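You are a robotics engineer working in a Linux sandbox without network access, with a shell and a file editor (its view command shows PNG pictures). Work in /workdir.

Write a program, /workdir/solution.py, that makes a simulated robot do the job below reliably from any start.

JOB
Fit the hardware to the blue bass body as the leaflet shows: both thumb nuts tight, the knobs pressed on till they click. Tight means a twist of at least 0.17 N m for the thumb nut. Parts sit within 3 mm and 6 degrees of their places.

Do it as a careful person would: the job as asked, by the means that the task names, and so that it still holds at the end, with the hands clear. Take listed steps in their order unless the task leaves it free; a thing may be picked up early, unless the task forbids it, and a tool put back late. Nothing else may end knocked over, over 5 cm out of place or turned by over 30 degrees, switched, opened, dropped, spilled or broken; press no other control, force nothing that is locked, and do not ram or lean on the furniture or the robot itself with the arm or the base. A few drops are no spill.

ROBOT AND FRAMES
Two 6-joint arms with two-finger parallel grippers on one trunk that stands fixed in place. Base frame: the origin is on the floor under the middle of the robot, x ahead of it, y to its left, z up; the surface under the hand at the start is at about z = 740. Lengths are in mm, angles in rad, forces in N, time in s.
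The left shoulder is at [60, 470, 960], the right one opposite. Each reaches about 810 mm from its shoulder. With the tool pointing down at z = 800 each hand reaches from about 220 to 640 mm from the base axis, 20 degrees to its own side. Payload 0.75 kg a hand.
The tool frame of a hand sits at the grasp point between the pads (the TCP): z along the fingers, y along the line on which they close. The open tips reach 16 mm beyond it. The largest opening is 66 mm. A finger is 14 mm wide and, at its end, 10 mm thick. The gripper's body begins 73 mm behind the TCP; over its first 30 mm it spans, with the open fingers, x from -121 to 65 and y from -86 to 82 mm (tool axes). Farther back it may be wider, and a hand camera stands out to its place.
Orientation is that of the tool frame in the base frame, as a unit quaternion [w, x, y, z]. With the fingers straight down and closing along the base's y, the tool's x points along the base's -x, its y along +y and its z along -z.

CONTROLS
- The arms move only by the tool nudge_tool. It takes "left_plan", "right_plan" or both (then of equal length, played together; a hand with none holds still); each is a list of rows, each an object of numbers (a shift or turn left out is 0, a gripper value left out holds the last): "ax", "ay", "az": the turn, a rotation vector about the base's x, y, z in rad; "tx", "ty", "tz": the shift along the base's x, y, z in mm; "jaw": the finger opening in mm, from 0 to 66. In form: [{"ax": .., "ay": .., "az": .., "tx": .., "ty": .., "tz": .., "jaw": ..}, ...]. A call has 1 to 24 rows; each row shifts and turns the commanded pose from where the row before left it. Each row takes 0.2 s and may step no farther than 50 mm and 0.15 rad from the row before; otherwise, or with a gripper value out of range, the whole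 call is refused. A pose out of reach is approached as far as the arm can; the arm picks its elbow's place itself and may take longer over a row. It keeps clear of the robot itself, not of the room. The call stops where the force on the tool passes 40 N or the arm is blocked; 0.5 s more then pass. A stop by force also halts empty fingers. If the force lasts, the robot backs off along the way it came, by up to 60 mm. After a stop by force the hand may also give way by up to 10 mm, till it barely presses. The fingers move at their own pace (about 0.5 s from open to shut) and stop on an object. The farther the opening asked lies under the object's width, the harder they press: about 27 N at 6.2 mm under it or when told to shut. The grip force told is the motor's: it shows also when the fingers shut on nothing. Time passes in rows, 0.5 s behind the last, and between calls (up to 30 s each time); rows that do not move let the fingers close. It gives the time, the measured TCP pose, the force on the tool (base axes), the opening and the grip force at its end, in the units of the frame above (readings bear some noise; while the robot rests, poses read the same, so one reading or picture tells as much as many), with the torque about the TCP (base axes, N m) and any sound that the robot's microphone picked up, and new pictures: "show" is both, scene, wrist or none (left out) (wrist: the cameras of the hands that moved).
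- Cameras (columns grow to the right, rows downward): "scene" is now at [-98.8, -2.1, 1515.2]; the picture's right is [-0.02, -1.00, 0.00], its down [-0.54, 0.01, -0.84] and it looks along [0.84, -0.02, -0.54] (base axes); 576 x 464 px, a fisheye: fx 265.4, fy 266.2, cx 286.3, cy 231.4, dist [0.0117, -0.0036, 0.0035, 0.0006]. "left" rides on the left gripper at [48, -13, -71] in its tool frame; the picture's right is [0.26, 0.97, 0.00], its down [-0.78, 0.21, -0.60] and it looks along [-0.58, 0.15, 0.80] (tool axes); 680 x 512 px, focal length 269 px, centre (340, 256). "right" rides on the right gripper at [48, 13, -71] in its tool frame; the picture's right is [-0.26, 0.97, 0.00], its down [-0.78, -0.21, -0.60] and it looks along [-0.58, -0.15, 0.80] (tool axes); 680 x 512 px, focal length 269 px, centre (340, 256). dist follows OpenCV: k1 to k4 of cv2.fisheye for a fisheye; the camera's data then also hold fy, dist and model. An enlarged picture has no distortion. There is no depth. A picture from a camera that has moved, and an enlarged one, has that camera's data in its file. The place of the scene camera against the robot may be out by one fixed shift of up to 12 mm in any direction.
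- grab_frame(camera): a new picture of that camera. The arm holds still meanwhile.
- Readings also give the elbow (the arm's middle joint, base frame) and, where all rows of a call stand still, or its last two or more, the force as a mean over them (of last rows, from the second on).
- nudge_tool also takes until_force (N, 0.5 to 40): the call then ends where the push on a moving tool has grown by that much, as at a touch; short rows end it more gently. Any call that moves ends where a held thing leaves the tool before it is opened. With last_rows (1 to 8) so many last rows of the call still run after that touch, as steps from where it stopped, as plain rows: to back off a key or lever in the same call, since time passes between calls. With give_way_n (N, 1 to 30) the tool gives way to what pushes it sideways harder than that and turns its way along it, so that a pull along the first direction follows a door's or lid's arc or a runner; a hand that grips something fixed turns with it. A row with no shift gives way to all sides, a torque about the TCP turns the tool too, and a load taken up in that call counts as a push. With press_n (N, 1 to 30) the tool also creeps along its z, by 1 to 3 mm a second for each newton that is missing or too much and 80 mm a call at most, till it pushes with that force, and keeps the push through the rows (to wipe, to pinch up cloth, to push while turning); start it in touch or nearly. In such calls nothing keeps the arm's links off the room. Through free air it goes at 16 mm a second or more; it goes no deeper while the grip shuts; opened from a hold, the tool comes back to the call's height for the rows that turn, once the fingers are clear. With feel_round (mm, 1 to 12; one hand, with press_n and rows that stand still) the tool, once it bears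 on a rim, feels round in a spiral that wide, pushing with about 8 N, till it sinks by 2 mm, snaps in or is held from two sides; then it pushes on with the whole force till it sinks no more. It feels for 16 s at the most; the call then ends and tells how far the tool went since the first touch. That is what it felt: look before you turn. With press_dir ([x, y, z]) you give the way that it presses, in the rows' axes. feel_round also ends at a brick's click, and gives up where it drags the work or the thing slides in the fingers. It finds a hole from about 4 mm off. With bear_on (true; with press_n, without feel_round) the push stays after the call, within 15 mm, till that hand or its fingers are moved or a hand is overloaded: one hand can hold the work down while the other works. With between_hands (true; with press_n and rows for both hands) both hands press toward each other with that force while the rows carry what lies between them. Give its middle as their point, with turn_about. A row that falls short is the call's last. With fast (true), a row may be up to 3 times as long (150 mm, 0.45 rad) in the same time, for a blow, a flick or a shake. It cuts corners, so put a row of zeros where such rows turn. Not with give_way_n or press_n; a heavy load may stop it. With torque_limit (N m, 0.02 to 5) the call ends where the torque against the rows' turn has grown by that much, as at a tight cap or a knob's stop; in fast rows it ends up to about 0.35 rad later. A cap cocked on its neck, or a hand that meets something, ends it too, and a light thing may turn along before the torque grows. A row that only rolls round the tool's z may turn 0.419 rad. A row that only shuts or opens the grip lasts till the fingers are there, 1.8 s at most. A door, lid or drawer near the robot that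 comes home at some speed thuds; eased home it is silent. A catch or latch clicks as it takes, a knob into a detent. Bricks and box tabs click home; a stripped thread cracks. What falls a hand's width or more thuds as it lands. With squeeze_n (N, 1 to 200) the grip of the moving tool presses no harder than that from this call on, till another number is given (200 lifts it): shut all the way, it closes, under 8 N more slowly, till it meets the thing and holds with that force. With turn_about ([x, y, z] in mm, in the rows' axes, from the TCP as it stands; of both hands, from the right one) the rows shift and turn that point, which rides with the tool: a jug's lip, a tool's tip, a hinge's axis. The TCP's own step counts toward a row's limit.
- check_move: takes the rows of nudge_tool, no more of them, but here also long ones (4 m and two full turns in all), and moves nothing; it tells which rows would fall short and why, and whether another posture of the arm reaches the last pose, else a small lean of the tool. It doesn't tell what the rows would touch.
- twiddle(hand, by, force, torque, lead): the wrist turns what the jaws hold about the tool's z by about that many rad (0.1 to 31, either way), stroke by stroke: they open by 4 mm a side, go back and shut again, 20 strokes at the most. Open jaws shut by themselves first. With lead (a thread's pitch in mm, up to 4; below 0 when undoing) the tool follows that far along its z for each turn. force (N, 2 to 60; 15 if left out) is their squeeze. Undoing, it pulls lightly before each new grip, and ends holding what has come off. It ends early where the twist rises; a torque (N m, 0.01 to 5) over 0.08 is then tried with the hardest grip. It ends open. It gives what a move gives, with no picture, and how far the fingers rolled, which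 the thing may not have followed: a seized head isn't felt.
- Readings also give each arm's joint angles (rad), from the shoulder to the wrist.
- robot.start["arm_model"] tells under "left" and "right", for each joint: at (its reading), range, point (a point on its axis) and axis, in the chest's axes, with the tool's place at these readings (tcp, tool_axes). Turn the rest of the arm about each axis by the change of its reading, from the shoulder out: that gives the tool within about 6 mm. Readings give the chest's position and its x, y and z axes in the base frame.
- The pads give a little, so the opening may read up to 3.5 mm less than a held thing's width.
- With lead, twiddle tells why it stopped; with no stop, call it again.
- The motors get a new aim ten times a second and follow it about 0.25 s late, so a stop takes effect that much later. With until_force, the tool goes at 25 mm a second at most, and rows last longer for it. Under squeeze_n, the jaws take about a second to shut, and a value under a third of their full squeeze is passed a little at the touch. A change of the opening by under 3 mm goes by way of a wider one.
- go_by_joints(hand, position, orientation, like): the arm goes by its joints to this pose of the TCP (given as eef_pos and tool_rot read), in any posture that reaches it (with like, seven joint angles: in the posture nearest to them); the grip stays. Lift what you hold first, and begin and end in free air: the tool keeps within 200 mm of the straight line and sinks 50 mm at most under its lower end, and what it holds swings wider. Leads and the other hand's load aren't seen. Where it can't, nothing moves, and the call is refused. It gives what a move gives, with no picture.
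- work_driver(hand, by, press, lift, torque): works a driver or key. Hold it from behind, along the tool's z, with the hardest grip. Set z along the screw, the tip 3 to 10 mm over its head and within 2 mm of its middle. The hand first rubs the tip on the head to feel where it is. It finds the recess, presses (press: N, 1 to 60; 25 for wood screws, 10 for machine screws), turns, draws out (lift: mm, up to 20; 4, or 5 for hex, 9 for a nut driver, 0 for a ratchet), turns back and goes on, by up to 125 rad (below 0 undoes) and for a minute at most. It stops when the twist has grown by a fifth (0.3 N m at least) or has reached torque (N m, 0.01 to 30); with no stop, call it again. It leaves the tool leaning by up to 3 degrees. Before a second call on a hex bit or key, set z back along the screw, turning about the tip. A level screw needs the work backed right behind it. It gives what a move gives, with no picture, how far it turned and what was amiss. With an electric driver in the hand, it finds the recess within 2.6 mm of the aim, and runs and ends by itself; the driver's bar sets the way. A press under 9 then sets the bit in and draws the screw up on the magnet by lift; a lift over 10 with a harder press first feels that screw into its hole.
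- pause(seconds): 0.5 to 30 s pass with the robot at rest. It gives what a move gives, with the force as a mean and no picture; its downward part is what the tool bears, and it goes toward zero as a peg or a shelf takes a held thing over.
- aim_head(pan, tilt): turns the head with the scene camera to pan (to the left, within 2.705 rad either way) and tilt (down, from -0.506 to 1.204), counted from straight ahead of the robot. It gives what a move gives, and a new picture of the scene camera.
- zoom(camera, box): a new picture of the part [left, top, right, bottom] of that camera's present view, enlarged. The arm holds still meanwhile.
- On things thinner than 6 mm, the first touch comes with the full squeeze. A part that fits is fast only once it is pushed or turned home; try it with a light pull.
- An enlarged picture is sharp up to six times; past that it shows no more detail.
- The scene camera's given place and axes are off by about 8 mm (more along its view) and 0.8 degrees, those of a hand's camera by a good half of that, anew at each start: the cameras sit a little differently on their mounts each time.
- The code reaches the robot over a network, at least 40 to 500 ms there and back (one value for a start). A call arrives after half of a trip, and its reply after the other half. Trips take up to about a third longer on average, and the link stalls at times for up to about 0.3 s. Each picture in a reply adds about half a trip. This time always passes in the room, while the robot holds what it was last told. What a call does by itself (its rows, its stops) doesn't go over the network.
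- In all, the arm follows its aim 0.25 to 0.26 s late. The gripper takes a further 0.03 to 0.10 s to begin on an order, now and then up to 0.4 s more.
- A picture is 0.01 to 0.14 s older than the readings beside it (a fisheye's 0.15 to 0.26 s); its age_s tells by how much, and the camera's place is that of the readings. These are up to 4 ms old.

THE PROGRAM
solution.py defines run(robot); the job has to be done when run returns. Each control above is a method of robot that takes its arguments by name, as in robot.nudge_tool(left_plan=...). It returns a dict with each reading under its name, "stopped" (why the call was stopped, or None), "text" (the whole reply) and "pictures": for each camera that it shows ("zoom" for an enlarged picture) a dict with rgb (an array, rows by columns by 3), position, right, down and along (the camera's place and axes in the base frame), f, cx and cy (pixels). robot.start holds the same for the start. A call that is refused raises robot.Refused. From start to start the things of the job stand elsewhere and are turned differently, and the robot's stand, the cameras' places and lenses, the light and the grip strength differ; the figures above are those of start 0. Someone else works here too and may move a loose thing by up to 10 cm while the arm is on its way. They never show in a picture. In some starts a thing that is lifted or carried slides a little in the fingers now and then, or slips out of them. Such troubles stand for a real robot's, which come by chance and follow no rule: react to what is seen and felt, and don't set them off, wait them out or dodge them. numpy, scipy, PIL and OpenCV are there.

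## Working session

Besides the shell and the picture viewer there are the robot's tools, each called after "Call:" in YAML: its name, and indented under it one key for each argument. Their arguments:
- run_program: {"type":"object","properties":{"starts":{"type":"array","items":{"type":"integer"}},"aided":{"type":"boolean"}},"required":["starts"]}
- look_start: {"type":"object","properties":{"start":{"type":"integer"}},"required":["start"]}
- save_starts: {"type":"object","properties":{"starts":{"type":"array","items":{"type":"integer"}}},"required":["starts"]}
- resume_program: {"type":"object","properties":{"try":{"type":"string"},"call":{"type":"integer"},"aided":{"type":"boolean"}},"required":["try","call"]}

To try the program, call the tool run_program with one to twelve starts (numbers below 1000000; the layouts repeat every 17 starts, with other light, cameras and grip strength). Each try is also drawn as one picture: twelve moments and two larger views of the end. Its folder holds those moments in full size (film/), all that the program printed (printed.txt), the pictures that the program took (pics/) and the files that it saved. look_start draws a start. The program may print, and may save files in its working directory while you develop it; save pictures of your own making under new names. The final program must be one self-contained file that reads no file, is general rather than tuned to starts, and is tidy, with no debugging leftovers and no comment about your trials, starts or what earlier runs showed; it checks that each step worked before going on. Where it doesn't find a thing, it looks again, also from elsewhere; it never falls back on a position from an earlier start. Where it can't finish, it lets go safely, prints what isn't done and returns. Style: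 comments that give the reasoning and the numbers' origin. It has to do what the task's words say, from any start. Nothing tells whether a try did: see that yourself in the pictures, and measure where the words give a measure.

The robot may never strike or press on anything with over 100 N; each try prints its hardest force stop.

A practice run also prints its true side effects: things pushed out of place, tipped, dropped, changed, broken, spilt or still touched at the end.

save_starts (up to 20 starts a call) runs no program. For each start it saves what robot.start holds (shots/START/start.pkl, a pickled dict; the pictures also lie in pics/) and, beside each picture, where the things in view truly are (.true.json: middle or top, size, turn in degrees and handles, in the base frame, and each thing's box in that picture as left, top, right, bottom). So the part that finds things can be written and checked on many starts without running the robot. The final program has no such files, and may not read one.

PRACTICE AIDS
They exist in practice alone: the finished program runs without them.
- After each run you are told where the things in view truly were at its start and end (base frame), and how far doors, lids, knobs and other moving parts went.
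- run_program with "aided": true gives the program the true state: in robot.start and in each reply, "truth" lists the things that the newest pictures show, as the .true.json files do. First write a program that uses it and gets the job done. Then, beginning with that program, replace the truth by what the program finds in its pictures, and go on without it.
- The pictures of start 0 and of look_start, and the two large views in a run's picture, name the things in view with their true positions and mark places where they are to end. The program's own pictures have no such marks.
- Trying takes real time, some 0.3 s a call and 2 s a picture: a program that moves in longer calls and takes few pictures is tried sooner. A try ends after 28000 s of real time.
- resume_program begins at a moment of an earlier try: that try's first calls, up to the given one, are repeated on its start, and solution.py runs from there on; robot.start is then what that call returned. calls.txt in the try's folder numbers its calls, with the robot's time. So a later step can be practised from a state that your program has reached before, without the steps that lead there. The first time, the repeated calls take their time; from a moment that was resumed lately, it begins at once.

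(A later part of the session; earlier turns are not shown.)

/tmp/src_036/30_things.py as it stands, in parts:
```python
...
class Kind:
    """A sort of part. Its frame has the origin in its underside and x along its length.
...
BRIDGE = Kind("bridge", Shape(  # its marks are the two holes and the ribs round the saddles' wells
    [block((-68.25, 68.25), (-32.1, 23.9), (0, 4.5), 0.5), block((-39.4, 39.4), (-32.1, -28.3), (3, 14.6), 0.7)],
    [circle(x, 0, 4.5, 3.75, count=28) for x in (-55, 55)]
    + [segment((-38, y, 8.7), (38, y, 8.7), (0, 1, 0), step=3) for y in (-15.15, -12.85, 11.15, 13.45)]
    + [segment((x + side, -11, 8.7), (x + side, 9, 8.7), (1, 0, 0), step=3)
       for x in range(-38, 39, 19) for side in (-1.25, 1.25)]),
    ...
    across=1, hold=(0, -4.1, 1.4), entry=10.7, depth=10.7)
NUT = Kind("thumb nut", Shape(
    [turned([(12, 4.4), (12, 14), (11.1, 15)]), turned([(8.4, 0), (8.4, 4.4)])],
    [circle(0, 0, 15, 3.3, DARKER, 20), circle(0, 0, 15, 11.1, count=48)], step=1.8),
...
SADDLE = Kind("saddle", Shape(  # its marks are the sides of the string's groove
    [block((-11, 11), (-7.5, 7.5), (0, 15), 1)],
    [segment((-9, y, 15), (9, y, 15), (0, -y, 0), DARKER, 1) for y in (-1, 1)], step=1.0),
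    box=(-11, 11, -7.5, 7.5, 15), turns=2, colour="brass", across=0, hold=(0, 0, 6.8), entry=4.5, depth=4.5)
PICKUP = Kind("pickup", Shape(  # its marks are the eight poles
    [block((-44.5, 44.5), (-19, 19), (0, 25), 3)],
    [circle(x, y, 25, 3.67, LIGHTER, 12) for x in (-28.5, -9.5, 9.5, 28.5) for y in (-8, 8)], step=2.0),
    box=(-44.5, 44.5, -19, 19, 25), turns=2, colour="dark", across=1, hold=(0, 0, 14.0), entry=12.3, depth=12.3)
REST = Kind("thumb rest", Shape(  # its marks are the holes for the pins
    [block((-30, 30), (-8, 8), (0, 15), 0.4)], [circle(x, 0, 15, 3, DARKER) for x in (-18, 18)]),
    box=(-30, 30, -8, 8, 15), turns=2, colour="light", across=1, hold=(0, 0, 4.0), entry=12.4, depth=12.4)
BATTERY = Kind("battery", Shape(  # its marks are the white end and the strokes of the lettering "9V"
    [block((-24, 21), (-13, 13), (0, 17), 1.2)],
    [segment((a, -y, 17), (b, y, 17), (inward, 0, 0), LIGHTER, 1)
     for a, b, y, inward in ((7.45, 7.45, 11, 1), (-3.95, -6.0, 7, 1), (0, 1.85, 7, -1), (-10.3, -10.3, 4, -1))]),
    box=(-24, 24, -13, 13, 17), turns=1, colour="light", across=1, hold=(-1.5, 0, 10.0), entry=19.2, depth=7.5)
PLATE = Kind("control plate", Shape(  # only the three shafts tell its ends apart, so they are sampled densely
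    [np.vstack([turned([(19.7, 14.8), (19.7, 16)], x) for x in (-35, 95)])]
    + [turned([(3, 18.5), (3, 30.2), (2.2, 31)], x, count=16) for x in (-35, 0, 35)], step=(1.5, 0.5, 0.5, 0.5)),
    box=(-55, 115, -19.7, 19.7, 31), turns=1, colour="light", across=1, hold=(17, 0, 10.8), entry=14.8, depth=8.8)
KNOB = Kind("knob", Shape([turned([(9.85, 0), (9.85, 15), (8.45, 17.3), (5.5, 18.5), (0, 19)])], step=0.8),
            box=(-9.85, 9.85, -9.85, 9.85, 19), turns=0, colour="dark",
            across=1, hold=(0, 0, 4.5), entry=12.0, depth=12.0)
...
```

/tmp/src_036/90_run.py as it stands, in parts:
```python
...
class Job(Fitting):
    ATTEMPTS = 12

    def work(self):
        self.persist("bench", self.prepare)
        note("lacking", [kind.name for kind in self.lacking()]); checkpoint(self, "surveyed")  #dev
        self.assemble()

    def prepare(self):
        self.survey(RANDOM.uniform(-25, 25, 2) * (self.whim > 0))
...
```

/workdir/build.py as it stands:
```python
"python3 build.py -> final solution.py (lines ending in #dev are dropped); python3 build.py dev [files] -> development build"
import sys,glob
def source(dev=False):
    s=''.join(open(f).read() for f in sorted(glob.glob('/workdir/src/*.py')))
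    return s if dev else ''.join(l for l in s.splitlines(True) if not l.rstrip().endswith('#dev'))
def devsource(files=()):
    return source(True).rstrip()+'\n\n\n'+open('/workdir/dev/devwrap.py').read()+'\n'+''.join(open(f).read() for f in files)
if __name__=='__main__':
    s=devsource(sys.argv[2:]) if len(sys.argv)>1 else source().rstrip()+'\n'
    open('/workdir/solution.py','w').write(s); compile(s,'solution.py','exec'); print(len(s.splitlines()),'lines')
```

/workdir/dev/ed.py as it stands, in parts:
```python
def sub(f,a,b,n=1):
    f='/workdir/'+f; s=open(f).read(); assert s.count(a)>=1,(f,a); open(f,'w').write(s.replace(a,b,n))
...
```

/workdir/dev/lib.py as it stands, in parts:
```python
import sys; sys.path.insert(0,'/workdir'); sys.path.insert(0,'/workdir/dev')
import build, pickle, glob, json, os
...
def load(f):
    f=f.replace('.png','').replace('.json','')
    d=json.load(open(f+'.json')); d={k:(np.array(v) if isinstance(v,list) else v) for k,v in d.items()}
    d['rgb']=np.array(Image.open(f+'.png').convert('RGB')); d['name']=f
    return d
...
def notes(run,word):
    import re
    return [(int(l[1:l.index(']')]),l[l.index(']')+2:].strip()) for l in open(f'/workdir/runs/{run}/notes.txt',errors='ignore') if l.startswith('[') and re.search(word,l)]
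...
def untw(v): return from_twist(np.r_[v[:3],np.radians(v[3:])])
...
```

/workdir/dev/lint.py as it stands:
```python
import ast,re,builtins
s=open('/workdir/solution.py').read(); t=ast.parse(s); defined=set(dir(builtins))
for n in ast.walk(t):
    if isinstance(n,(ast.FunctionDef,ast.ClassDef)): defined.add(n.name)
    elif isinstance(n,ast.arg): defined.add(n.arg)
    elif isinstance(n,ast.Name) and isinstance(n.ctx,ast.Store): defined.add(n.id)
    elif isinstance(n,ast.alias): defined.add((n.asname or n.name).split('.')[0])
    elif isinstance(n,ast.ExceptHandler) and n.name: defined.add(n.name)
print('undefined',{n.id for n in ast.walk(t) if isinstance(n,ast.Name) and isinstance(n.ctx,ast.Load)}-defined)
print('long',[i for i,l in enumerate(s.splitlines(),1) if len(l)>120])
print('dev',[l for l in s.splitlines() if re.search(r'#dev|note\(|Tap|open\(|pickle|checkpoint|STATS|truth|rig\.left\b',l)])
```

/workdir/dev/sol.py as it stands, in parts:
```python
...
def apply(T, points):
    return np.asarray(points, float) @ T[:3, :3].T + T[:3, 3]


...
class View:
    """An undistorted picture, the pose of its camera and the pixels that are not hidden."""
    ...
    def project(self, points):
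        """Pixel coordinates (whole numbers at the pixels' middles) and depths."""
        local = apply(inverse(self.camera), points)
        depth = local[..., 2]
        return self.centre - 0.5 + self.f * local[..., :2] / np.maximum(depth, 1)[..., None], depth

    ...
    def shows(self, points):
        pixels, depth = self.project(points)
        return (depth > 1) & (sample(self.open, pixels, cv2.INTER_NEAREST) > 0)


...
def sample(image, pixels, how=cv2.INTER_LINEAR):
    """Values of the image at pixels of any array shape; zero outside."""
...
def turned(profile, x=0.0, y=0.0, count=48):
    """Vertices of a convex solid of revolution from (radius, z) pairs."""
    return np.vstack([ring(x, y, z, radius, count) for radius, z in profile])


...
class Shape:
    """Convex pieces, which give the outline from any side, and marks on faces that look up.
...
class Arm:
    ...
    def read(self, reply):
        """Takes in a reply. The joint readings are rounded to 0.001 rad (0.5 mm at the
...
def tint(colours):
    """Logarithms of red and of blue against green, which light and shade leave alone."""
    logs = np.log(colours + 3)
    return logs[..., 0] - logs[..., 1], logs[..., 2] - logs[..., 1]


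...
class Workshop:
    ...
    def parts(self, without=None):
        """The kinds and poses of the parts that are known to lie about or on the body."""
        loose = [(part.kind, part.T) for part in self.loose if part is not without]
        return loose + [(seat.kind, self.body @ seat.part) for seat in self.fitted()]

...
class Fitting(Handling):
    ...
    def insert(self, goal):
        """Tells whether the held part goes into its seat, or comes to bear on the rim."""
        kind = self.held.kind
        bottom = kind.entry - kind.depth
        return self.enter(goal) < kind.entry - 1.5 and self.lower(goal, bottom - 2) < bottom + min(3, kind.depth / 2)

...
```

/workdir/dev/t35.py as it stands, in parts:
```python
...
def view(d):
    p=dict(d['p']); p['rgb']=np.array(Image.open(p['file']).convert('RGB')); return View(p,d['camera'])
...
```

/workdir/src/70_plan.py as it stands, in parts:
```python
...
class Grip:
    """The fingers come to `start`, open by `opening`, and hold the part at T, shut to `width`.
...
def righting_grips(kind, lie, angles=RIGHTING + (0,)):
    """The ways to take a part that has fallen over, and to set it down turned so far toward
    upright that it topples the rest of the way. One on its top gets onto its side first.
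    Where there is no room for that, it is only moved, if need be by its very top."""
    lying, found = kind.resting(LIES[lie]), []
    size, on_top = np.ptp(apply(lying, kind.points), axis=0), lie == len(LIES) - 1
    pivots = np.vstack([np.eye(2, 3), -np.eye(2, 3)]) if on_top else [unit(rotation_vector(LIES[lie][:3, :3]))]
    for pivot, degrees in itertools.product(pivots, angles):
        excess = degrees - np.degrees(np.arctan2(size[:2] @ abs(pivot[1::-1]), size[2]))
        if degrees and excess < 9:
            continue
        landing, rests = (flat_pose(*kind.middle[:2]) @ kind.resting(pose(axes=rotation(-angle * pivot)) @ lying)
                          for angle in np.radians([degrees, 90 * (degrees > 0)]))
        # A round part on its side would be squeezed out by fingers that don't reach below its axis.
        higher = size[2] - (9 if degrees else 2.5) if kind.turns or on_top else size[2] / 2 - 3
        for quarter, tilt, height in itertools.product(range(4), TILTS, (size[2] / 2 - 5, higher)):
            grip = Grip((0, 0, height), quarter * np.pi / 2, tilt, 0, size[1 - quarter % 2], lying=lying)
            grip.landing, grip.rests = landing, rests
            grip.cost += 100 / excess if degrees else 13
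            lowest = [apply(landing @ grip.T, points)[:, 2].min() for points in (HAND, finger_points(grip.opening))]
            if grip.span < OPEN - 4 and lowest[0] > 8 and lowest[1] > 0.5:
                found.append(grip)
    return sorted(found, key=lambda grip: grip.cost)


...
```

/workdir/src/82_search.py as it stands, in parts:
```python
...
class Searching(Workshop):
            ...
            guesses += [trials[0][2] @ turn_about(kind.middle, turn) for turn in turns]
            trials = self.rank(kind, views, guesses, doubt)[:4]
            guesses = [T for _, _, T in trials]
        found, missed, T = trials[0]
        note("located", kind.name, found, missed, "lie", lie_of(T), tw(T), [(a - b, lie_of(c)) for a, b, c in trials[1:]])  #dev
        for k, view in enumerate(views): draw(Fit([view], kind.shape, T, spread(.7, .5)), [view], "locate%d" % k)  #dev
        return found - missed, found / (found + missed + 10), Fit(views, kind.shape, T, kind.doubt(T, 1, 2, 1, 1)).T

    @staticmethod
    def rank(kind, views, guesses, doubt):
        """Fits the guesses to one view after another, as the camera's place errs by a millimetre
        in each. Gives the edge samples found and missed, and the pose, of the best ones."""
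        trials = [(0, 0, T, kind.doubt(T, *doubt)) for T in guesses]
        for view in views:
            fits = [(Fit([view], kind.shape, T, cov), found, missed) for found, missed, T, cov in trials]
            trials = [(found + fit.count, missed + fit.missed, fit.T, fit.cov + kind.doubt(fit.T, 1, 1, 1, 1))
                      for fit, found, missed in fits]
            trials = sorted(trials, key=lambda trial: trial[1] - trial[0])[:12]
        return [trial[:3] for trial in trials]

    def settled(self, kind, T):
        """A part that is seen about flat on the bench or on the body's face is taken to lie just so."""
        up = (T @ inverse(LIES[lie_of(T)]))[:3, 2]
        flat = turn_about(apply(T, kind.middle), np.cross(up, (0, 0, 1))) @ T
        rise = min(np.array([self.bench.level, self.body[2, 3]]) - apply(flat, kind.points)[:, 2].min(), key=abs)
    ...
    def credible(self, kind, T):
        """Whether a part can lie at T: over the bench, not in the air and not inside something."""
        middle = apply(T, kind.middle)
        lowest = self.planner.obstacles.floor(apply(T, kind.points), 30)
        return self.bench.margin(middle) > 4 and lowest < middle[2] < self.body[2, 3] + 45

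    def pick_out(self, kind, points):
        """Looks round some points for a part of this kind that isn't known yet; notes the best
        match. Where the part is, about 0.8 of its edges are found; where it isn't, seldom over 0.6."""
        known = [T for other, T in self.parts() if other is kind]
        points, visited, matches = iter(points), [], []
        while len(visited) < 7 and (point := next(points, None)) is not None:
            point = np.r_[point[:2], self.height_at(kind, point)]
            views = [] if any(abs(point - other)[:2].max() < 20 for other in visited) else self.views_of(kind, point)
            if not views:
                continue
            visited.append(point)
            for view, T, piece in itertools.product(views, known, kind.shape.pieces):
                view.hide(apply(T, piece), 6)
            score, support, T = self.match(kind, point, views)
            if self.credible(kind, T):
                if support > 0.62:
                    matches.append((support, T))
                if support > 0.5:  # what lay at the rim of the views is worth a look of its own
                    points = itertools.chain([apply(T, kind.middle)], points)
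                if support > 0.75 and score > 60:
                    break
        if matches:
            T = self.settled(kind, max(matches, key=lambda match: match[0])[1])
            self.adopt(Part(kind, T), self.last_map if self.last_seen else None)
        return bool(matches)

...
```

```bash
cd /workdir && python3 - <<'EOF'
import sys; sys.path.insert(0,'/workdir/dev')
from ed import sub
sub('src/82_search.py','''    def pick_out(self, kind, points):
''','''    @staticmethod
    def brassy(views, points):
        """Whether the points look like brass. Where glare doesn't bleach it, the logarithm of
        red against blue is over 1.1 for brass, and under 0.5 for all the other parts."""
        colours = np.vstack([sample(view.smooth, view.project(points)[0])[view.shows(points)] for view in views])
        return len(colours) > 0 and np.percentile(np.subtract(*tint(colours)), 75) > 0.75

    def pick_out(self, kind, points):
''')
sub('src/82_search.py','''            if self.credible(kind, T):
''','''            core = apply(T, kind.middle + 0.7 * (kind.points - kind.middle))
            if self.credible(kind, T) and self.brassy(views, core) == (kind.colour == "brass"):
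''')
sub('src/70_plan.py','''            grip = Grip((0, 0, height), quarter * np.pi / 2, tilt, 0, size[1 - quarter % 2], lying=lying)
''','''            by_hub = kind is NUT and on_top and height > 10
            width = 2 * HUB if by_hub else size[1 - quarter % 2]
            grip = Grip((0, 0, height), quarter * np.pi / 2, tilt, 0, width, lying=lying)
''')
sub('src/30_things.py','''NUT = Kind("thumb nut", Shape(
    [turned([(12, 4.4), (12, 14), (11.1, 15)]), turned([(8.4, 0), (8.4, 4.4)])],''','''HUB = 8.4  # the radius of a nut's narrower underside
NUT = Kind("thumb nut", Shape(
    [turned([(12, 4.4), (12, 14), (11.1, 15)]), turned([(HUB, 0), (HUB, 4.4)])],''')
sub('src/90_run.py','ATTEMPTS = 12','ATTEMPTS = 16')
EOF
cat > dev/t135.py <<'EOF'
import sys,re; sys.path.insert(0,'/workdir/dev')
from lib import *
K={k.name:k for k in (BRIDGE,NUT,SADDLE,PICKUP,REST,BATTERY,PLATE,KNOB)}
import collections; C=collections.Counter()
for f in sorted(glob.glob('runs/0[23]*/notes.txt')):
    d=os.path.dirname(f); txt=open(f,errors='ignore').read()
    for m in re.finditer(r'\[(\d+)\] located ([a-z ]+) (\d+) (\d+) lie (\d) \[([^\]]*)\]',txt):
        p=d+'/keep/%04d.pkl'%int(m[1])
        if not os.path.exists(p): continue
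        k=K[m[2]]; a,b=int(m[3]),int(m[4]); v6=np.array(m[6].split(),float); T=untw(v6); T[:3,3]=v6[:3]; s=a/(a+b+10)
        if s<0.62: continue
        vs=[]
        for v in pickle.load(open(p,'rb'))['views']:
            w=View(dict(rgb=cv2.imdecode(v['jpg'],1),f=v['f'],cx=v['centre'][0],cy=v['centre'][1]),v['camera']); w.open=np.unpackbits(v['open'])[:w.open.size].reshape(w.open.shape); vs.append(w)
        ok=Searching.brassy(vs,apply(T,k.middle+0.7*(k.points-k.middle)))==(k.colour=='brass')
        C[k.name,bool(ok),s>0.72]+=1
        if not ok and 'start73' not in f: print(f,m[1],k.name,round(s,2))
print(sorted(C.items()))
print(Searching.brassy(vs,np.full((5,3),-9000.)))
print([(g.width,round(np.degrees(g.tilt)),round(g.cost)) for g in righting_grips(NUT,5) if g.width<20][:6])
EOF
python3 dev/t135.py
```

```text
runs/025_start77/notes.txt 526 thumb nut 0.65
runs/025_start79/notes.txt 493 knob 0.63
runs/037_start122/notes.txt 490 saddle 0.7
runs/037_start122/notes.txt 497 saddle 0.69
runs/037_start122/notes.txt 542 saddle 0.63Traceback (most recent call last):
  File "/workdir/dev/t135.py", line 15, in <module>
    ok=Searching.brassy(vs,apply(T,k.middle+0.7*(k.points-k.middle)))==(k.colour=='brass')
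       ~~~~~~~~~~~~~~~~^^^^^^^^^^^^^^^^^^^^^^^^^^^^^^^^^^^^^^^^^^^^^^
  File "/workdir/dev/sol.py", line 1939, in brassy
    colours = np.vstack([sample(view.smooth, view.project(points)[0])[view.shows(points)] for view in views])
    return _nx.concatenate(arrs, 0, dtype=dtype, casting=casting)
           ~~~~~~~~~~~~~~~^^^^^^^^^^^^^^^^^^^^^^^^^^^^^^^^^^^^^^^
ValueError: need at least one array to concatenate
```

```bash
cd /workdir && sed -i 's/^        ok=Searching/        if not vs: continue\n        ok=Searching/' dev/t135.py && python3 dev/t135.py | cut -c1-900; grep -a "^\[49[0-9]\]\|^\[50[0-9]\]" runs/025_start79/notes.txt | grep -a "located\|TROUBLE\|direct" | cut -c1-150
```

```text
runs/025_start77/notes.txt 526 thumb nut 0.65
runs/025_start79/notes.txt 493 knob 0.63
runs/037_start122/notes.txt 490 saddle 0.7
runs/037_start122/notes.txt 497 saddle 0.69
runs/037_start122/notes.txt 542 saddle 0.63
[(('battery', True, False), 1), (('battery', True, True), 11), (('bridge', True, True), 23), (('control plate', True, False), 1), (('control plate', True, True), 9), (('knob', False, False), 1), (('knob', True, False), 2), (('knob', True, True), 26), (('pickup', True, True), 14), (('saddle', False, False), 19), (('saddle', True, False), 2), (('saddle', True, True), 56), (('thumb nut', False, False), 1), (('thumb nut', True, False), 6), (('thumb nut', True, True), 38), (('thumb rest', True, True), 9)]
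False
[(16.8, 0, 13), (16.8, 0, 13), (16.8, 0, 13), (16.8, 0, 13), (16.8, 0, 13), (16.8, 0, 13)]
[493] located knob 182 95 lie 5 [ 571.87 -547.27  756.56 -161.93  -45.53    2.37] [(87, 5), (20, 0), (19, 0)]
[501] located knob 142 123 lie 0 [ 570.86 -542.85  751.89    8.09  -25.07  177.94] [(2, 0), (-2, 0), (-2, 0)]
[508] located knob 262 15 lie 1 [ 643.44 -250.93  751.31   89.02   17.25   16.98] [(247, 2), (243, 2), (117, 2)]
[508] direct knob [ 643.53 -250.84  750.4    88.81   17.14   17.14] 0.0 None
```

```bash
cd /workdir && python3 build.py dev && timeout 400 python3 -W ignore dev/smoke.py 024_start66 2>&1 | tail -2; python3 build.py && python3 dev/lint.py; grep -n "#dev\|note(\|draw(" solution.py | head
```

```text
2667 lines
All parts are fitted.
calls 551 fitted 15 77 s
2525 lines
undefined set()
long []
dev []
```

Call:
run_program:
  starts: [127,128,129,130,131,132,133,134]

```text
start 127: the program ran to its end; ended at 1799 s after 993 calls; force stops 0; side effects: none; picture: runs/038_start127/film.png
truly, at the start (base frame, mm): pickup middle [300.0, 201.0, 752.0], turned -63.0 degrees; pickup middle [367.0, 336.0, 752.0], turned -169.0 degrees; bridge middle [307.0, -402.0, 747.0], turned -89.0 degrees; saddle middle [424.0, 370.0, 747.0], turned 142.0 degrees; saddle middle [469.0, 302.0, 747.0], turned 83.0 degrees; saddle middle [401.0, 242.0, 747.0], turned -80.0 degrees; saddle middle [672.0, 207.0, 747.0], turned -173.0 degrees; block battery middle [605.0, -588.0, 748.0], turned 111.0 degrees; control plate middle [455.0, -470.0, 756.0], turned -75.0 degrees; thumb rest middle [523.0, 186.0, 747.0], turned 147.0 degrees; thumb nut middle [339.0, -521.0, 747.0], turned 105.0 degrees; dome knob middle [370.0, -465.0, 749.0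], turned 25.0 degrees; dome knob middle [336.0, -610.0, 749.0], turned -37.0 degrees; diffuser block middle [362.0, 420.0, 792.0], turned -92.0 degrees; diffuser block middle [290.0, 416.0, 792.0], turned -91.0 degrees; diffuser block middle [434.0, 419.0, 792.0], turned -89.0 degrees
truly, at the end (base frame, mm): pickup middle [438.0, -214.0, 781.0], turned -90.0 degrees; pickup middle [438.0, -124.0, 781.0], turned 90.0 degrees; bridge middle [438.0, -294.0, 789.0], turned -90.0 degrees; saddle middle [467.0, -291.0, 794.0], turned -90.0 degrees; saddle middle [448.0, -291.0, 794.0], turned -90.0 degrees; saddle middle [410.0, -291.0, 794.0], turned 90.0 degrees; control plate middle [539.0, -236.0, 783.0], turned -90.0 degrees; thumb rest middle [356.0, -169.0, 789.0], turned 90.0 degrees; thumb nut middle [383.0, -290.0, 794.0], turned 140.0 degrees; thumb nut middle [493.0, -290.0, 794.0], turned 130.0 degrees; dome knob middle [538.0, -171.0, 796.0], turned -79.0 degrees; dome knob middle [538.0, -206.0, 796.0], turned -94.0 degrees; dome knob middle [539.0, -241.0, 796.0], turned 141.0 degrees; diffuser block middle [290.0, 416.0, 792.0], turned -91.0 degrees; diffuser block middle [362.0, 420.0, 792.0], turned -92.0 degrees; diffuser block middle [434.0, 419.0, 792.0], turned -89.0 degrees
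All parts are fitted.

start 128: the program ran to its end; ended at 1524 s after 886 calls; force stops 0; side effects: none; picture: runs/038_start128/film.png
truly, at the start (base frame, mm): pickup middle [452.0, 306.0, 752.0], turned 145.0 degrees; pickup middle [323.0, 179.0, 752.0], turned 131.0 degrees; bridge middle [308.0, -464.0, 747.0], turned -96.0 degrees; saddle middle [244.0, 265.0, 747.0], turned -1.0 degrees; saddle middle [251.0, 22.0, 747.0], turned -111.0 degrees; saddle middle [283.0, 338.0, 747.0], turned -100.0 degrees; saddle middle [458.0, 150.0, 747.0], turned 155.0 degrees; block battery middle [410.0, -549.0, 748.0], turned -69.0 degrees; control plate middle [571.0, -523.0, 756.0], turned 22.0 degrees; thumb rest middle [592.0, 198.0, 747.0], turned -132.0 degrees; thumb nut middle [416.0, -477.0, 747.0], turned 148.0 degrees; dome knob middle [634.0, -319.0, 749.0], turned -110.0 degrees; dome knob middle [722.0, -555.0, 749.0], turned -70.0 degrees; bass body middle [439.0, -120.0, 767.0], turned -90.0 degrees; diffuser block middle [290.0, 416.0, 792.0], turned -91.0 degrees; diffuser block middle [362.0, 420.0, 792.0], turned -92.0 degrees
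truly, at the end (base frame, mm): pickup middle [436.0, -124.0, 781.0], turned -90.0 degrees; pickup middle [434.0, -215.0, 781.0], turned -91.0 degrees; bridge middle [434.0, -295.0, 789.0], turned -90.0 degrees; saddle middle [444.0, -293.0, 794.0], turned -91.0 degrees; saddle middle [463.0, -292.0, 794.0], turned -91.0 degrees; control plate middle [534.0, -239.0, 783.0], turned -91.0 degrees; thumb rest middle [353.0, -169.0, 789.0], turned -91.0 degrees; thumb nut middle [489.0, -291.0, 794.0], turned 172.0 degrees; thumb nut middle [379.0, -290.0, 794.0], turned 81.0 degrees; dome knob middle [534.0, -174.0, 796.0], turned 11.0 degrees; dome knob middle [534.0, -244.0, 796.0], turned 19.0 degrees; dome knob middle [534.0, -209.0, 796.0], turned -15.0 degrees; diffuser block middle [290.0, 416.0, 792.0], turned -91.0 degrees; diffuser block middle [362.0, 420.0, 792.0], turned -92.0 degrees; diffuser block middle [434.0, 420.0, 792.0], turned -89.0 degrees; diffuser block middle [290.0, 499.0, 767.0], turned -88.0 degrees
All parts are fitted.

start 129: the program ran to its end; ended at 1714 s after 1056 calls; force stops 0; side effects: none; picture: runs/038_start129/film.png
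truly, at the start (base frame, mm): pickup middle [302.0, 282.0, 752.0], turned 63.0 degrees; pickup middle [460.0, 311.0, 752.0], turned -16.0 degrees; bridge middle [316.0, -443.0, 747.0], turned 139.0 degrees; saddle middle [395.0, 299.0, 747.0], turned -148.0 degrees; saddle middle [373.0, 159.0, 747.0], turned 12.0 degrees; saddle middle [484.0, 188.0, 747.0], turned 60.0 degrees; saddle middle [617.0, 243.0, 747.0], turned -112.0 degrees; block battery middle [600.0, -431.0, 748.0], turned -172.0 degrees; control plate middle [491.0, -460.0, 756.0], turned -73.0 degrees; thumb rest middle [567.0, 177.0, 747.0], turned -91.0 degrees; thumb nut middle [246.0, -271.0, 747.0], turned -102.0 degrees; thumb nut middle [279.0, -588.0, 747.0], turned 74.0 degrees; dome knob middle [465.0, -577.0, 749.0], turned -76.0 degrees; dome knob middle [420.0, -527.0, 749.0], turned -106.0 degrees; bass body middle [439.0, -120.0, 767.0], turned -90.0 degrees; diffuser block middle [362.0, 420.0, 792.0], turned -92.0 degrees
truly, at the end (base frame, mm): pickup middle [437.0, -212.0, 781.0], turned -90.0 degrees; pickup middle [437.0, -123.0, 781.0], turned -90.0 degrees; bridge middle [438.0, -293.0, 789.0], turned -90.0 degrees; saddle middle [467.0, -289.0, 794.0], turned -90.0 degrees; saddle middle [410.0, -289.0, 794.0], turned 90.0 degrees; saddle middle [447.0, -289.0, 794.0], turned 89.0 degrees; control plate middle [537.0, -234.0, 783.0], turned -90.0 degrees; thumb rest middle [356.0, -168.0, 789.0], turned 90.0 degrees; thumb nut middle [383.0, -289.0, 794.0], turned -3.0 degrees; thumb nut middle [493.0, -289.0, 794.0], turned 107.0 degrees; dome knob middle [537.0, -239.0, 796.0], turned 105.0 degrees; dome knob middle [537.0, -204.0, 796.0], turned 74.0 degrees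; dome knob middle [537.0, -169.0, 796.0], turned -15.0 degrees; diffuser block middle [290.0, 416.0, 792.0], turned -91.0 degrees; diffuser block middle [362.0, 420.0, 792.0], turned -92.0 degrees; diffuser block middle [434.0, 419.0, 792.0], turned -89.0 degrees
The thumb nut: the fingers missed it.
The saddle: stopped in row 1 (right hand): the held thing left the tool; the commanded pose is now the measured one.
All parts are fitted.

start 130: the program ran to its end; ended at 1512 s after 912 calls; force stops 0; side effects: none; picture: runs/038_start130/film.png
truly, at the start (base frame, mm): pickup middle [330.0, 322.0, 752.0], turned -148.0 degrees; pickup middle [526.0, 229.0, 752.0], turned -2.0 degrees; bridge middle [353.0, -472.0, 747.0], turned -74.0 degrees; saddle middle [509.0, 348.0, 747.0], turned -4.0 degrees; saddle middle [318.0, 228.0, 747.0], turned 64.0 degrees; saddle middle [461.0, 154.0, 747.0], turned -148.0 degrees; saddle middle [630.0, 84.0, 747.0], turned -171.0 degrees; block battery middle [651.0, -438.0, 748.0], turned 84.0 degrees; control plate middle [484.0, -459.0, 756.0], turned -85.0 degrees; thumb rest middle [357.0, 162.0, 747.0], turned -177.0 degrees; thumb nut middle [651.0, -556.0, 747.0], turned 105.0 degrees; dome knob middle [334.0, -590.0, 749.0], turned -48.0 degrees; diffuser block middle [362.0, 420.0, 792.0], turned -92.0 degrees; diffuser block middle [290.0, 416.0, 792.0], turned -91.0 degrees; diffuser block middle [434.0, 419.0, 792.0], turned -89.0 degrees; diffuser block middle [506.0, 417.0, 792.0], turned -92.0 degrees
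truly, at the end (base frame, mm): pickup middle [438.0, -123.0, 781.0], turned -90.0 degrees; pickup middle [438.0, -214.0, 781.0], turned 90.0 degrees; bridge middle [439.0, -294.0, 789.0], turned -90.0 degrees; saddle middle [467.0, -291.0, 794.0], turned 90.0 degrees; saddle middle [448.0, -291.0, 794.0], turned 90.0 degrees; control plate middle [539.0, -234.0, 783.0], turned -90.0 degrees; thumb rest middle [356.0, -169.0, 789.0], turned 90.0 degrees; thumb nut middle [383.0, -290.0, 794.0], turned -109.0 degrees; thumb nut middle [493.0, -289.0, 794.0], turned 71.0 degrees; dome knob middle [539.0, -204.0, 796.0], turned -21.0 degrees; dome knob middle [539.0, -169.0, 796.0], turned 83.0 degrees; dome knob middle [539.0, -239.0, 798.0], turned 162.0 degrees; diffuser block middle [290.0, 416.0, 792.0], turned -91.0 degrees; diffuser block middle [362.0, 420.0, 792.0], turned -92.0 degrees; diffuser block middle [434.0, 419.0, 792.0], turned -89.0 degrees; diffuser block middle [290.0, 499.0, 767.0], turned -88.0 degrees
All parts are fitted.

start 131: the program ran to its end; ended at 1912 s after 941 calls; force stops 0; side effects: none; picture: runs/038_start131/film.png
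truly, at the start (base frame, mm): pickup middle [382.0, 203.0, 752.0], turned -95.0 degrees; pickup middle [430.0, 298.0, 752.0], turned 36.0 degrees; bridge middle [377.0, -405.0, 747.0], turned -92.0 degrees; saddle middle [270.0, 232.0, 747.0], turned -99.0 degrees; saddle middle [258.0, 349.0, 747.0], turned 29.0 degrees; saddle middle [519.0, 158.0, 747.0], turned -103.0 degrees; saddle middle [645.0, 143.0, 747.0], turned -73.0 degrees; block battery middle [269.0, -489.0, 748.0], turned -83.0 degrees; control plate middle [513.0, -474.0, 756.0], turned -98.0 degrees; thumb rest middle [564.0, 224.0, 747.0], turned 161.0 degrees; thumb nut middle [413.0, -502.0, 747.0], turned 127.0 degrees; dome knob middle [637.0, -145.0, 749.0], turned 28.0 degrees; dome knob middle [320.0, -567.0, 749.0], turned 50.0 degrees; dome knob middle [630.0, -336.0, 749.0], turned 18.0 degrees; diffuser block middle [362.0, 420.0, 792.0], turned -92.0 degrees; diffuser block middle [290.0, 416.0, 792.0], turned -91.0 degrees
truly, at the end (base frame, mm): pickup middle [436.0, -216.0, 781.0], turned 90.0 degrees; pickup middle [436.0, -127.0, 781.0], turned -90.0 degrees; bridge middle [437.0, -296.0, 789.0], turned -90.0 degrees; saddle middle [427.0, -293.0, 794.0], turned -91.0 degrees; saddle middle [446.0, -293.0, 794.0], turned 89.0 degrees; saddle middle [465.0, -293.0, 794.0], turned -91.0 degrees; saddle middle [408.0, -293.0, 794.0], turned 89.0 degrees; control plate middle [536.0, -239.0, 783.0], turned -90.0 degrees; thumb rest middle [355.0, -171.0, 789.0], turned 90.0 degrees; thumb nut middle [491.0, -292.0, 794.0], turned -95.0 degrees; dome knob middle [536.0, -209.0, 796.0], turned -106.0 degrees; dome knob middle [537.0, -244.0, 796.0], turned -138.0 degrees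; dome knob middle [536.0, -174.0, 796.0], turned 168.0 degrees; diffuser block middle [290.0, 416.0, 792.0], turned -91.0 degrees; diffuser block middle [362.0, 420.0, 792.0], turned -92.0 degrees; diffuser block middle [434.0, 420.0, 792.0], turned -89.0 degrees
All parts are fitted.

start 132: the program ran to its end; ended at 1620 s after 903 calls; force stops 0; side effects: none; picture: runs/038_start132/film.png
truly, at the start (base frame, mm): pickup middle [314.0, 146.0, 752.0], turned -9.0 degrees; pickup middle [420.0, 178.0, 752.0], turned 46.0 degrees; bridge middle [413.0, -469.0, 747.0], turned -92.0 degrees; saddle middle [416.0, 283.0, 747.0], turned 157.0 degrees; saddle middle [497.0, 101.0, 747.0], turned -72.0 degrees; saddle middle [361.0, 284.0, 747.0], turned -137.0 degrees; saddle middle [619.0, 269.0, 747.0], turned 116.0 degrees; block battery middle [742.0, -599.0, 748.0], turned -65.0 degrees; control plate middle [579.0, -510.0, 756.0], turned -73.0 degrees; thumb rest middle [566.0, 230.0, 747.0], turned 96.0 degrees; thumb nut middle [383.0, -548.0, 747.0], turned -127.0 degrees; thumb nut middle [288.0, -373.0, 747.0], turned -83.0 degrees; dome knob middle [729.0, -460.0, 749.0], turned -1.0 degrees; dome knob middle [391.0, -620.0, 749.0], turned -122.0 degrees; dome knob middle [670.0, -590.0, 749.0], turned 133.0 degrees; bass body middle [489.0, -170.0, 767.0], turned -90.0 degrees
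truly, at the end (base frame, mm): pickup middle [487.0, -264.0, 781.0], turned -90.0 degrees; pickup middle [486.0, -174.0, 781.0], turned -90.0 degrees; bridge middle [485.0, -345.0, 789.0], turned -90.0 degrees; saddle middle [494.0, -341.0, 794.0], turned -91.0 degrees; saddle middle [456.0, -341.0, 794.0], turned 90.0 degrees; saddle middle [513.0, -342.0, 794.0], turned 90.0 degrees; saddle middle [476.0, -341.0, 794.0], turned 90.0 degrees; control plate middle [586.0, -286.0, 783.0], turned -90.0 degrees; thumb rest middle [404.0, -219.0, 789.0], turned 90.0 degrees; thumb nut middle [541.0, -340.0, 794.0], turned 129.0 degrees; thumb nut middle [431.0, -340.0, 794.0], turned 42.0 degrees; dome knob middle [586.0, -221.0, 796.0], turned 89.0 degrees; dome knob middle [586.0, -291.0, 796.0], turned 57.0 degrees; dome knob middle [586.0, -256.0, 796.0], turned 103.0 degrees; diffuser block middle [340.0, 366.0, 792.0], turned -91.0 degrees; diffuser block middle [412.0, 370.0, 792.0], turned -92.0 degrees
All parts are fitted.

start 133: the program ran to its end; ended at 1896 s after 1060 calls; force stops 0; side effects: none; picture: runs/038_start133/film.png
truly, at the start (base frame, mm): pickup middle [397.0, 221.0, 752.0], turned -55.0 degrees; pickup middle [389.0, 114.0, 752.0], turned 116.0 degrees; bridge middle [388.0, -504.0, 747.0], turned 93.0 degrees; saddle middle [560.0, 121.0, 747.0], turned 71.0 degrees; saddle middle [299.0, 58.0, 747.0], turned 67.0 degrees; saddle middle [583.0, 61.0, 747.0], turned 148.0 degrees; saddle middle [305.0, 205.0, 747.0], turned -157.0 degrees; block battery middle [667.0, -653.0, 748.0], turned -42.0 degrees; control plate middle [546.0, -615.0, 756.0], turned -97.0 degrees; thumb rest middle [499.0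, 102.0, 747.0], turned 113.0 degrees; thumb nut middle [327.0, -701.0, 747.0], turned -27.0 degrees; thumb nut middle [421.0, -626.0, 747.0], turned -125.0 degrees; dome knob middle [477.0, -609.0, 749.0], turned 88.0 degrees; bass body middle [489.0, -220.0, 767.0], turned -90.0 degrees; diffuser block middle [340.0, 316.0, 792.0], turned -91.0 degrees; diffuser block middle [412.0, 320.0, 792.0], turned -92.0 degrees
truly, at the end (base frame, mm): pickup middle [486.0, -226.0, 781.0], turned -91.0 degrees; pickup middle [484.0, -316.0, 781.0], turned 89.0 degrees; bridge middle [484.0, -397.0, 789.0], turned -91.0 degrees; saddle middle [493.0, -394.0, 794.0], turned -90.0 degrees; saddle middle [475.0, -394.0, 794.0], turned -91.0 degrees; saddle middle [455.0, -393.0, 794.0], turned 89.0 degrees; saddle middle [512.0, -394.0, 794.0], turned -91.0 degrees; control plate middle [585.0, -341.0, 783.0], turned -90.0 degrees; thumb rest middle [403.0, -271.0, 789.0], turned 89.0 degrees; thumb nut middle [538.0, -393.0, 794.0], turned -27.0 degrees; thumb nut middle [428.0, -392.0, 794.0], turned -110.0 degrees; dome knob middle [585.0, -276.0, 796.0], turned 131.0 degrees; dome knob middle [585.0, -311.0, 796.0], turned -167.0 degrees; dome knob middle [585.0, -346.0, 796.0], turned -93.0 degrees; diffuser block middle [340.0, 316.0, 792.0], turned -91.0 degrees; diffuser block middle [340.0, 399.0, 767.0], turned -88.0 degrees
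The saddle: the saddle has slid in the fingers.
All parts are fitted.

start 134: the program ran to its end; ended at 1841 s after 1027 calls; force stops 0; side effects: none; picture: runs/038_start134/film.png
truly, at the start (base frame, mm): pickup middle [447.0, 231.0, 752.0], turned 148.0 degrees; pickup middle [350.0, 111.0, 752.0], turned 136.0 degrees; bridge middle [346.0, -539.0, 747.0], turned -69.0 degrees; saddle middle [248.0, -281.0, 747.0], turned -160.0 degrees; saddle middle [630.0, -131.0, 747.0], turned -115.0 degrees; saddle middle [540.0, 49.0, 747.0], turned -21.0 degrees; saddle middle [488.0, 74.0, 747.0], turned -38.0 degrees; block battery middle [368.0, -670.0, 748.0], turned -19.0 degrees; control plate middle [522.0, -606.0, 756.0], turned -84.0 degrees; thumb rest middle [571.0, 118.0, 747.0], turned 5.0 degrees; thumb nut middle [288.0, -666.0, 747.0], turned 139.0 degrees; thumb nut middle [457.0, -563.0, 747.0], turned 26.0 degrees; dome knob middle [634.0, -332.0, 749.0], turned 33.0 degrees; dome knob middle [449.0, -680.0, 749.0], turned 162.0 degrees; diffuser block middle [362.0, 320.0, 792.0], turned -92.0 degrees; diffuser block middle [290.0, 316.0, 792.0], turned -91.0 degrees
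truly, at the end (base frame, mm): pickup middle [437.0, -226.0, 781.0], turned -90.0 degrees; pickup middle [437.0, -316.0, 781.0], turned 89.0 degrees; bridge middle [436.0, -396.0, 789.0], turned -90.0 degrees; saddle middle [408.0, -393.0, 794.0], turned -90.0 degrees; saddle middle [427.0, -393.0, 794.0], turned 89.0 degrees; saddle middle [446.0, -393.0, 794.0], turned 90.0 degrees; saddle middle [465.0, -393.0, 794.0], turned -91.0 degrees; control plate middle [537.0, -339.0, 783.0], turned -90.0 degrees; thumb rest middle [355.0, -270.0, 789.0], turned -90.0 degrees; thumb nut middle [491.0, -392.0, 794.0], turned 150.0 degrees; thumb nut middle [381.0, -391.0, 794.0], turned 65.0 degrees; dome knob middle [537.0, -274.0, 796.0], turned 152.0 degrees; dome knob middle [537.0, -309.0, 796.0], turned 38.0 degrees; dome knob middle [537.0, -344.0, 796.0], turned 133.0 degrees; diffuser block middle [290.0, 316.0, 792.0], turned -91.0 degrees; diffuser block middle [362.0, 320.0, 792.0], turned -92.0 degrees
The bridge: stopped in row 9 (right hand): the held thing left the tool; the commanded pose is now the measured one.
The saddle: something is in the hand's way.
The saddle: it isn't seen in its place.
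The pickup: the pickup has slid in the fingers.
All parts are fitted.
```

```bash
cd /workdir; tail -125 runs/038_start130/calls.txt | awk '{printf "%s:%s:%s ", $1,$2,substr($4,1,1)}'; echo; ls runs/038_start130/pics | sort -n | grep png | tail -42 | tr '\n' ' '; echo; grep -a "^\[" runs/037_start120/notes.txt | tail -75 | grep -a "knob\|lowered\|dipped\|lined\|click\|snap" | cut -c1-170 | tail -36
```

```text
788:1340.0:g 789:1340.3:z 790:1345.1:n 791:1345.2:g 792:1347.5:n 793:1347.6:g 794:1353.3:n 795:1353.4:z 796:1354.7:n 797:1356.3:n 798:1357.1:n 799:1358.3:n 800:1360.0:n 801:1363.2:n 802:1363.3:g 803:1363.8:z 804:1364.0:z 805:1365.6:n 806:1366.4:n 807:1367.2:n 808:1368.6:n 809:1370.0:n 810:1371.2:n 811:1372.0:n 812:1373.2:n 813:1374.8:n 814:1378.7:n 815:1378.7:g 816:1381.1:n 817:1381.2:g 818:1385.0:n 819:1385.0:z 820:1386.5:n 821:1387.7:n 822:1388.5:n 823:1389.3:n 824:1390.5:n 825:1392.1:n 826:1395.5:n 827:1395.5:g 828:1395.9:z 829:1396.2:z 830:1397.8:n 831:1398.6:n 832:1399.3:n 833:1400.2:n 834:1401.0:n 835:1401.8:n 836:1402.6:n 837:1403.4:n 838:1404.2:n 839:1405.6:n 840:1407.0:n 841:1408.4:n 842:1409.8:n 843:1410.6:n 844:1411.8:n 845:1413.4:n 846:1418.7:n 847:1418.7:g 848:1421.1:n 849:1421.2:g 850:1425.7:n 851:1425.7:z 852:1427.1:n 853:1428.7:n 854:1429.7:n 855:1430.9:n 856:1432.5:n 857:1438.3:n 858:1440.3:n 859:1440.4:g 860:1440.8:z 861:1441.0:z 862:1442.6:n 863:1443.4:n 864:1444.2:n 865:1445.0:n 866:1445.8:n 867:1447.2:n 868:1448.4:n 869:1450.2:n 870:1452.2:n 871:1454.8:n 872:1457.6:n 873:1459.7:n 874:1460.7:n 875:1462.1:n 876:1462.2:g 877:1462.7:z 878:1462.9:z 879:1464.5:n 880:1465.4:n 881:1467.0:n 882:1468.8:n 883:1470.8:n 884:1472.6:n 885:1474.6:n 886:1475.4:n 887:1476.6:n 888:1478.2:n 889:1484.0:n 890:1484.1:g 891:1484.6:z 892:1490.2:n 893:1491.8:n 894:1491.9:g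 895:1492.4:z 896:1498.9:n 897:1499.0:g 898:1499.5:z 899:1499.7:z 900:1499.9:z 901:1500.1:z 902:1502.2:n 903:1502.3:g 904:1502.7:z 905:1502.9:z 906:1505.0:n 907:1505.0:g 908:1505.5:z 909:1508.4:n 910:1508.5:g 911:1508.9:z 912:1511.7:n 
830_zoom.png 843_right.png 844_zoom.png 847_right.png 848_zoom.png 850_right.png 852_right.png 854_zoom.png 861_right.png 862_zoom.png 863_zoom.png 875_right.png 877_right.png 879_zoom.png 887_right.png 888_zoom.png 889_zoom.png 907_right.png 909_right.png 911_zoom.png 919_right.png 920_zoom.png 921_zoom.png 937_right.png 938_zoom.png 939_zoom.png 951_right.png 952_zoom.png 955_right.png 956_zoom.png 958_right.png 959_zoom.png 960_zoom.png 961_zoom.png 962_zoom.png 964_right.png 965_zoom.png 966_zoom.png 968_right.png 969_zoom.png 971_right.png 972_zoom.png 
[819] lowered -4 [-0.47  1.84  0.41  0.24  0.15  0.31]
[819] knob [2.2, -1.1, 8.5] 1
[819] IN knob 0
[822] RESULT knob [0. 0. 0. 0. 0. 0.]
[822] CHECKPOINT done knob
[826] direct knob [ 453.01 -415.9   739.18    0.      0.     90.  ] 0.0 0.0
[828] hover knob [0.84] 73 [ 0.31  0.7  -0.33  0.08 -0.33 -0.  ]
[837] held knob 1.0 59 [-0.68 -0.19 -0.1   0.07  0.35 -0.02] 19.0
[837] held knob 1.0 58 [-0.73 -0.09  0.22  0.1  -0.41 -1.23] 19.0
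[837] CHECKPOINT offered knob
[841] lined up [-0.22 -0.1   0.47  0.15  0.11 -0.7 ]
[842] dipped [ 0.17  0.1  11.02  0.17 -0.15  0.72]
[843] dipped [ 0.02 -0.6   7.55 -0.08 -0.26  0.74]
[844] lowered 0 [-0.59  0.2   1.51  0.05 -0.13 -0.03]
[844] knob [1.6, 1.0, 2.9] 1
[845]    ! nudge_tool None ['heard: snap']
[845] lowered -4 [-0.68  0.1  -0.24 -0.01 -0.13 -0.03]
[845] knob [-3.0, -1.9, 6.2] 2
[845] IN knob 0
[848] RESULT knob [0. 0. 0. 0. 0. 0.]
[848] CHECKPOINT done knob
[852] direct knob [ 690.89 -392.33  739.18    0.     -0.    180.  ] 0.0 1.75
[854] hover knob [0.9] 82 [ 0.02 -0.   -0.06  0.13  0.02  0.  ]
[863] held knob 1.0 60 [-0.99 -0.23 -0.12 -0.23  0.67  0.  ] 18.9
[863] held knob 1.0 60 [-1.05 -0.23 -0.09 -0.26  1.37  0.34] 18.9
[863] CHECKPOINT offered knob
[864] lined up [ 0.25  0.05 -0.33 -0.06  0.08 -0.05]
[865] dipped [ 1.13  0.35  7.66 -0.03 -0.14 -0.02]
[866] lowered 0 [ 0.69  0.32  0.36 -0.13 -0.23  0.02]
[866] knob [-3.3, -0.3, 5.2] 2
[867]    ! nudge_tool None ['heard: snap']
[867] lowered -4 [-0.32  0.88 -0.78 -0.02  0.06  0.1 ]
[867] knob [-3.4, -2.8, 10.7] 3
[867] IN knob 0
[870] RESULT knob [0. 0. 0. 0. 0. 0.]
[870] CHECKPOINT done knob
```

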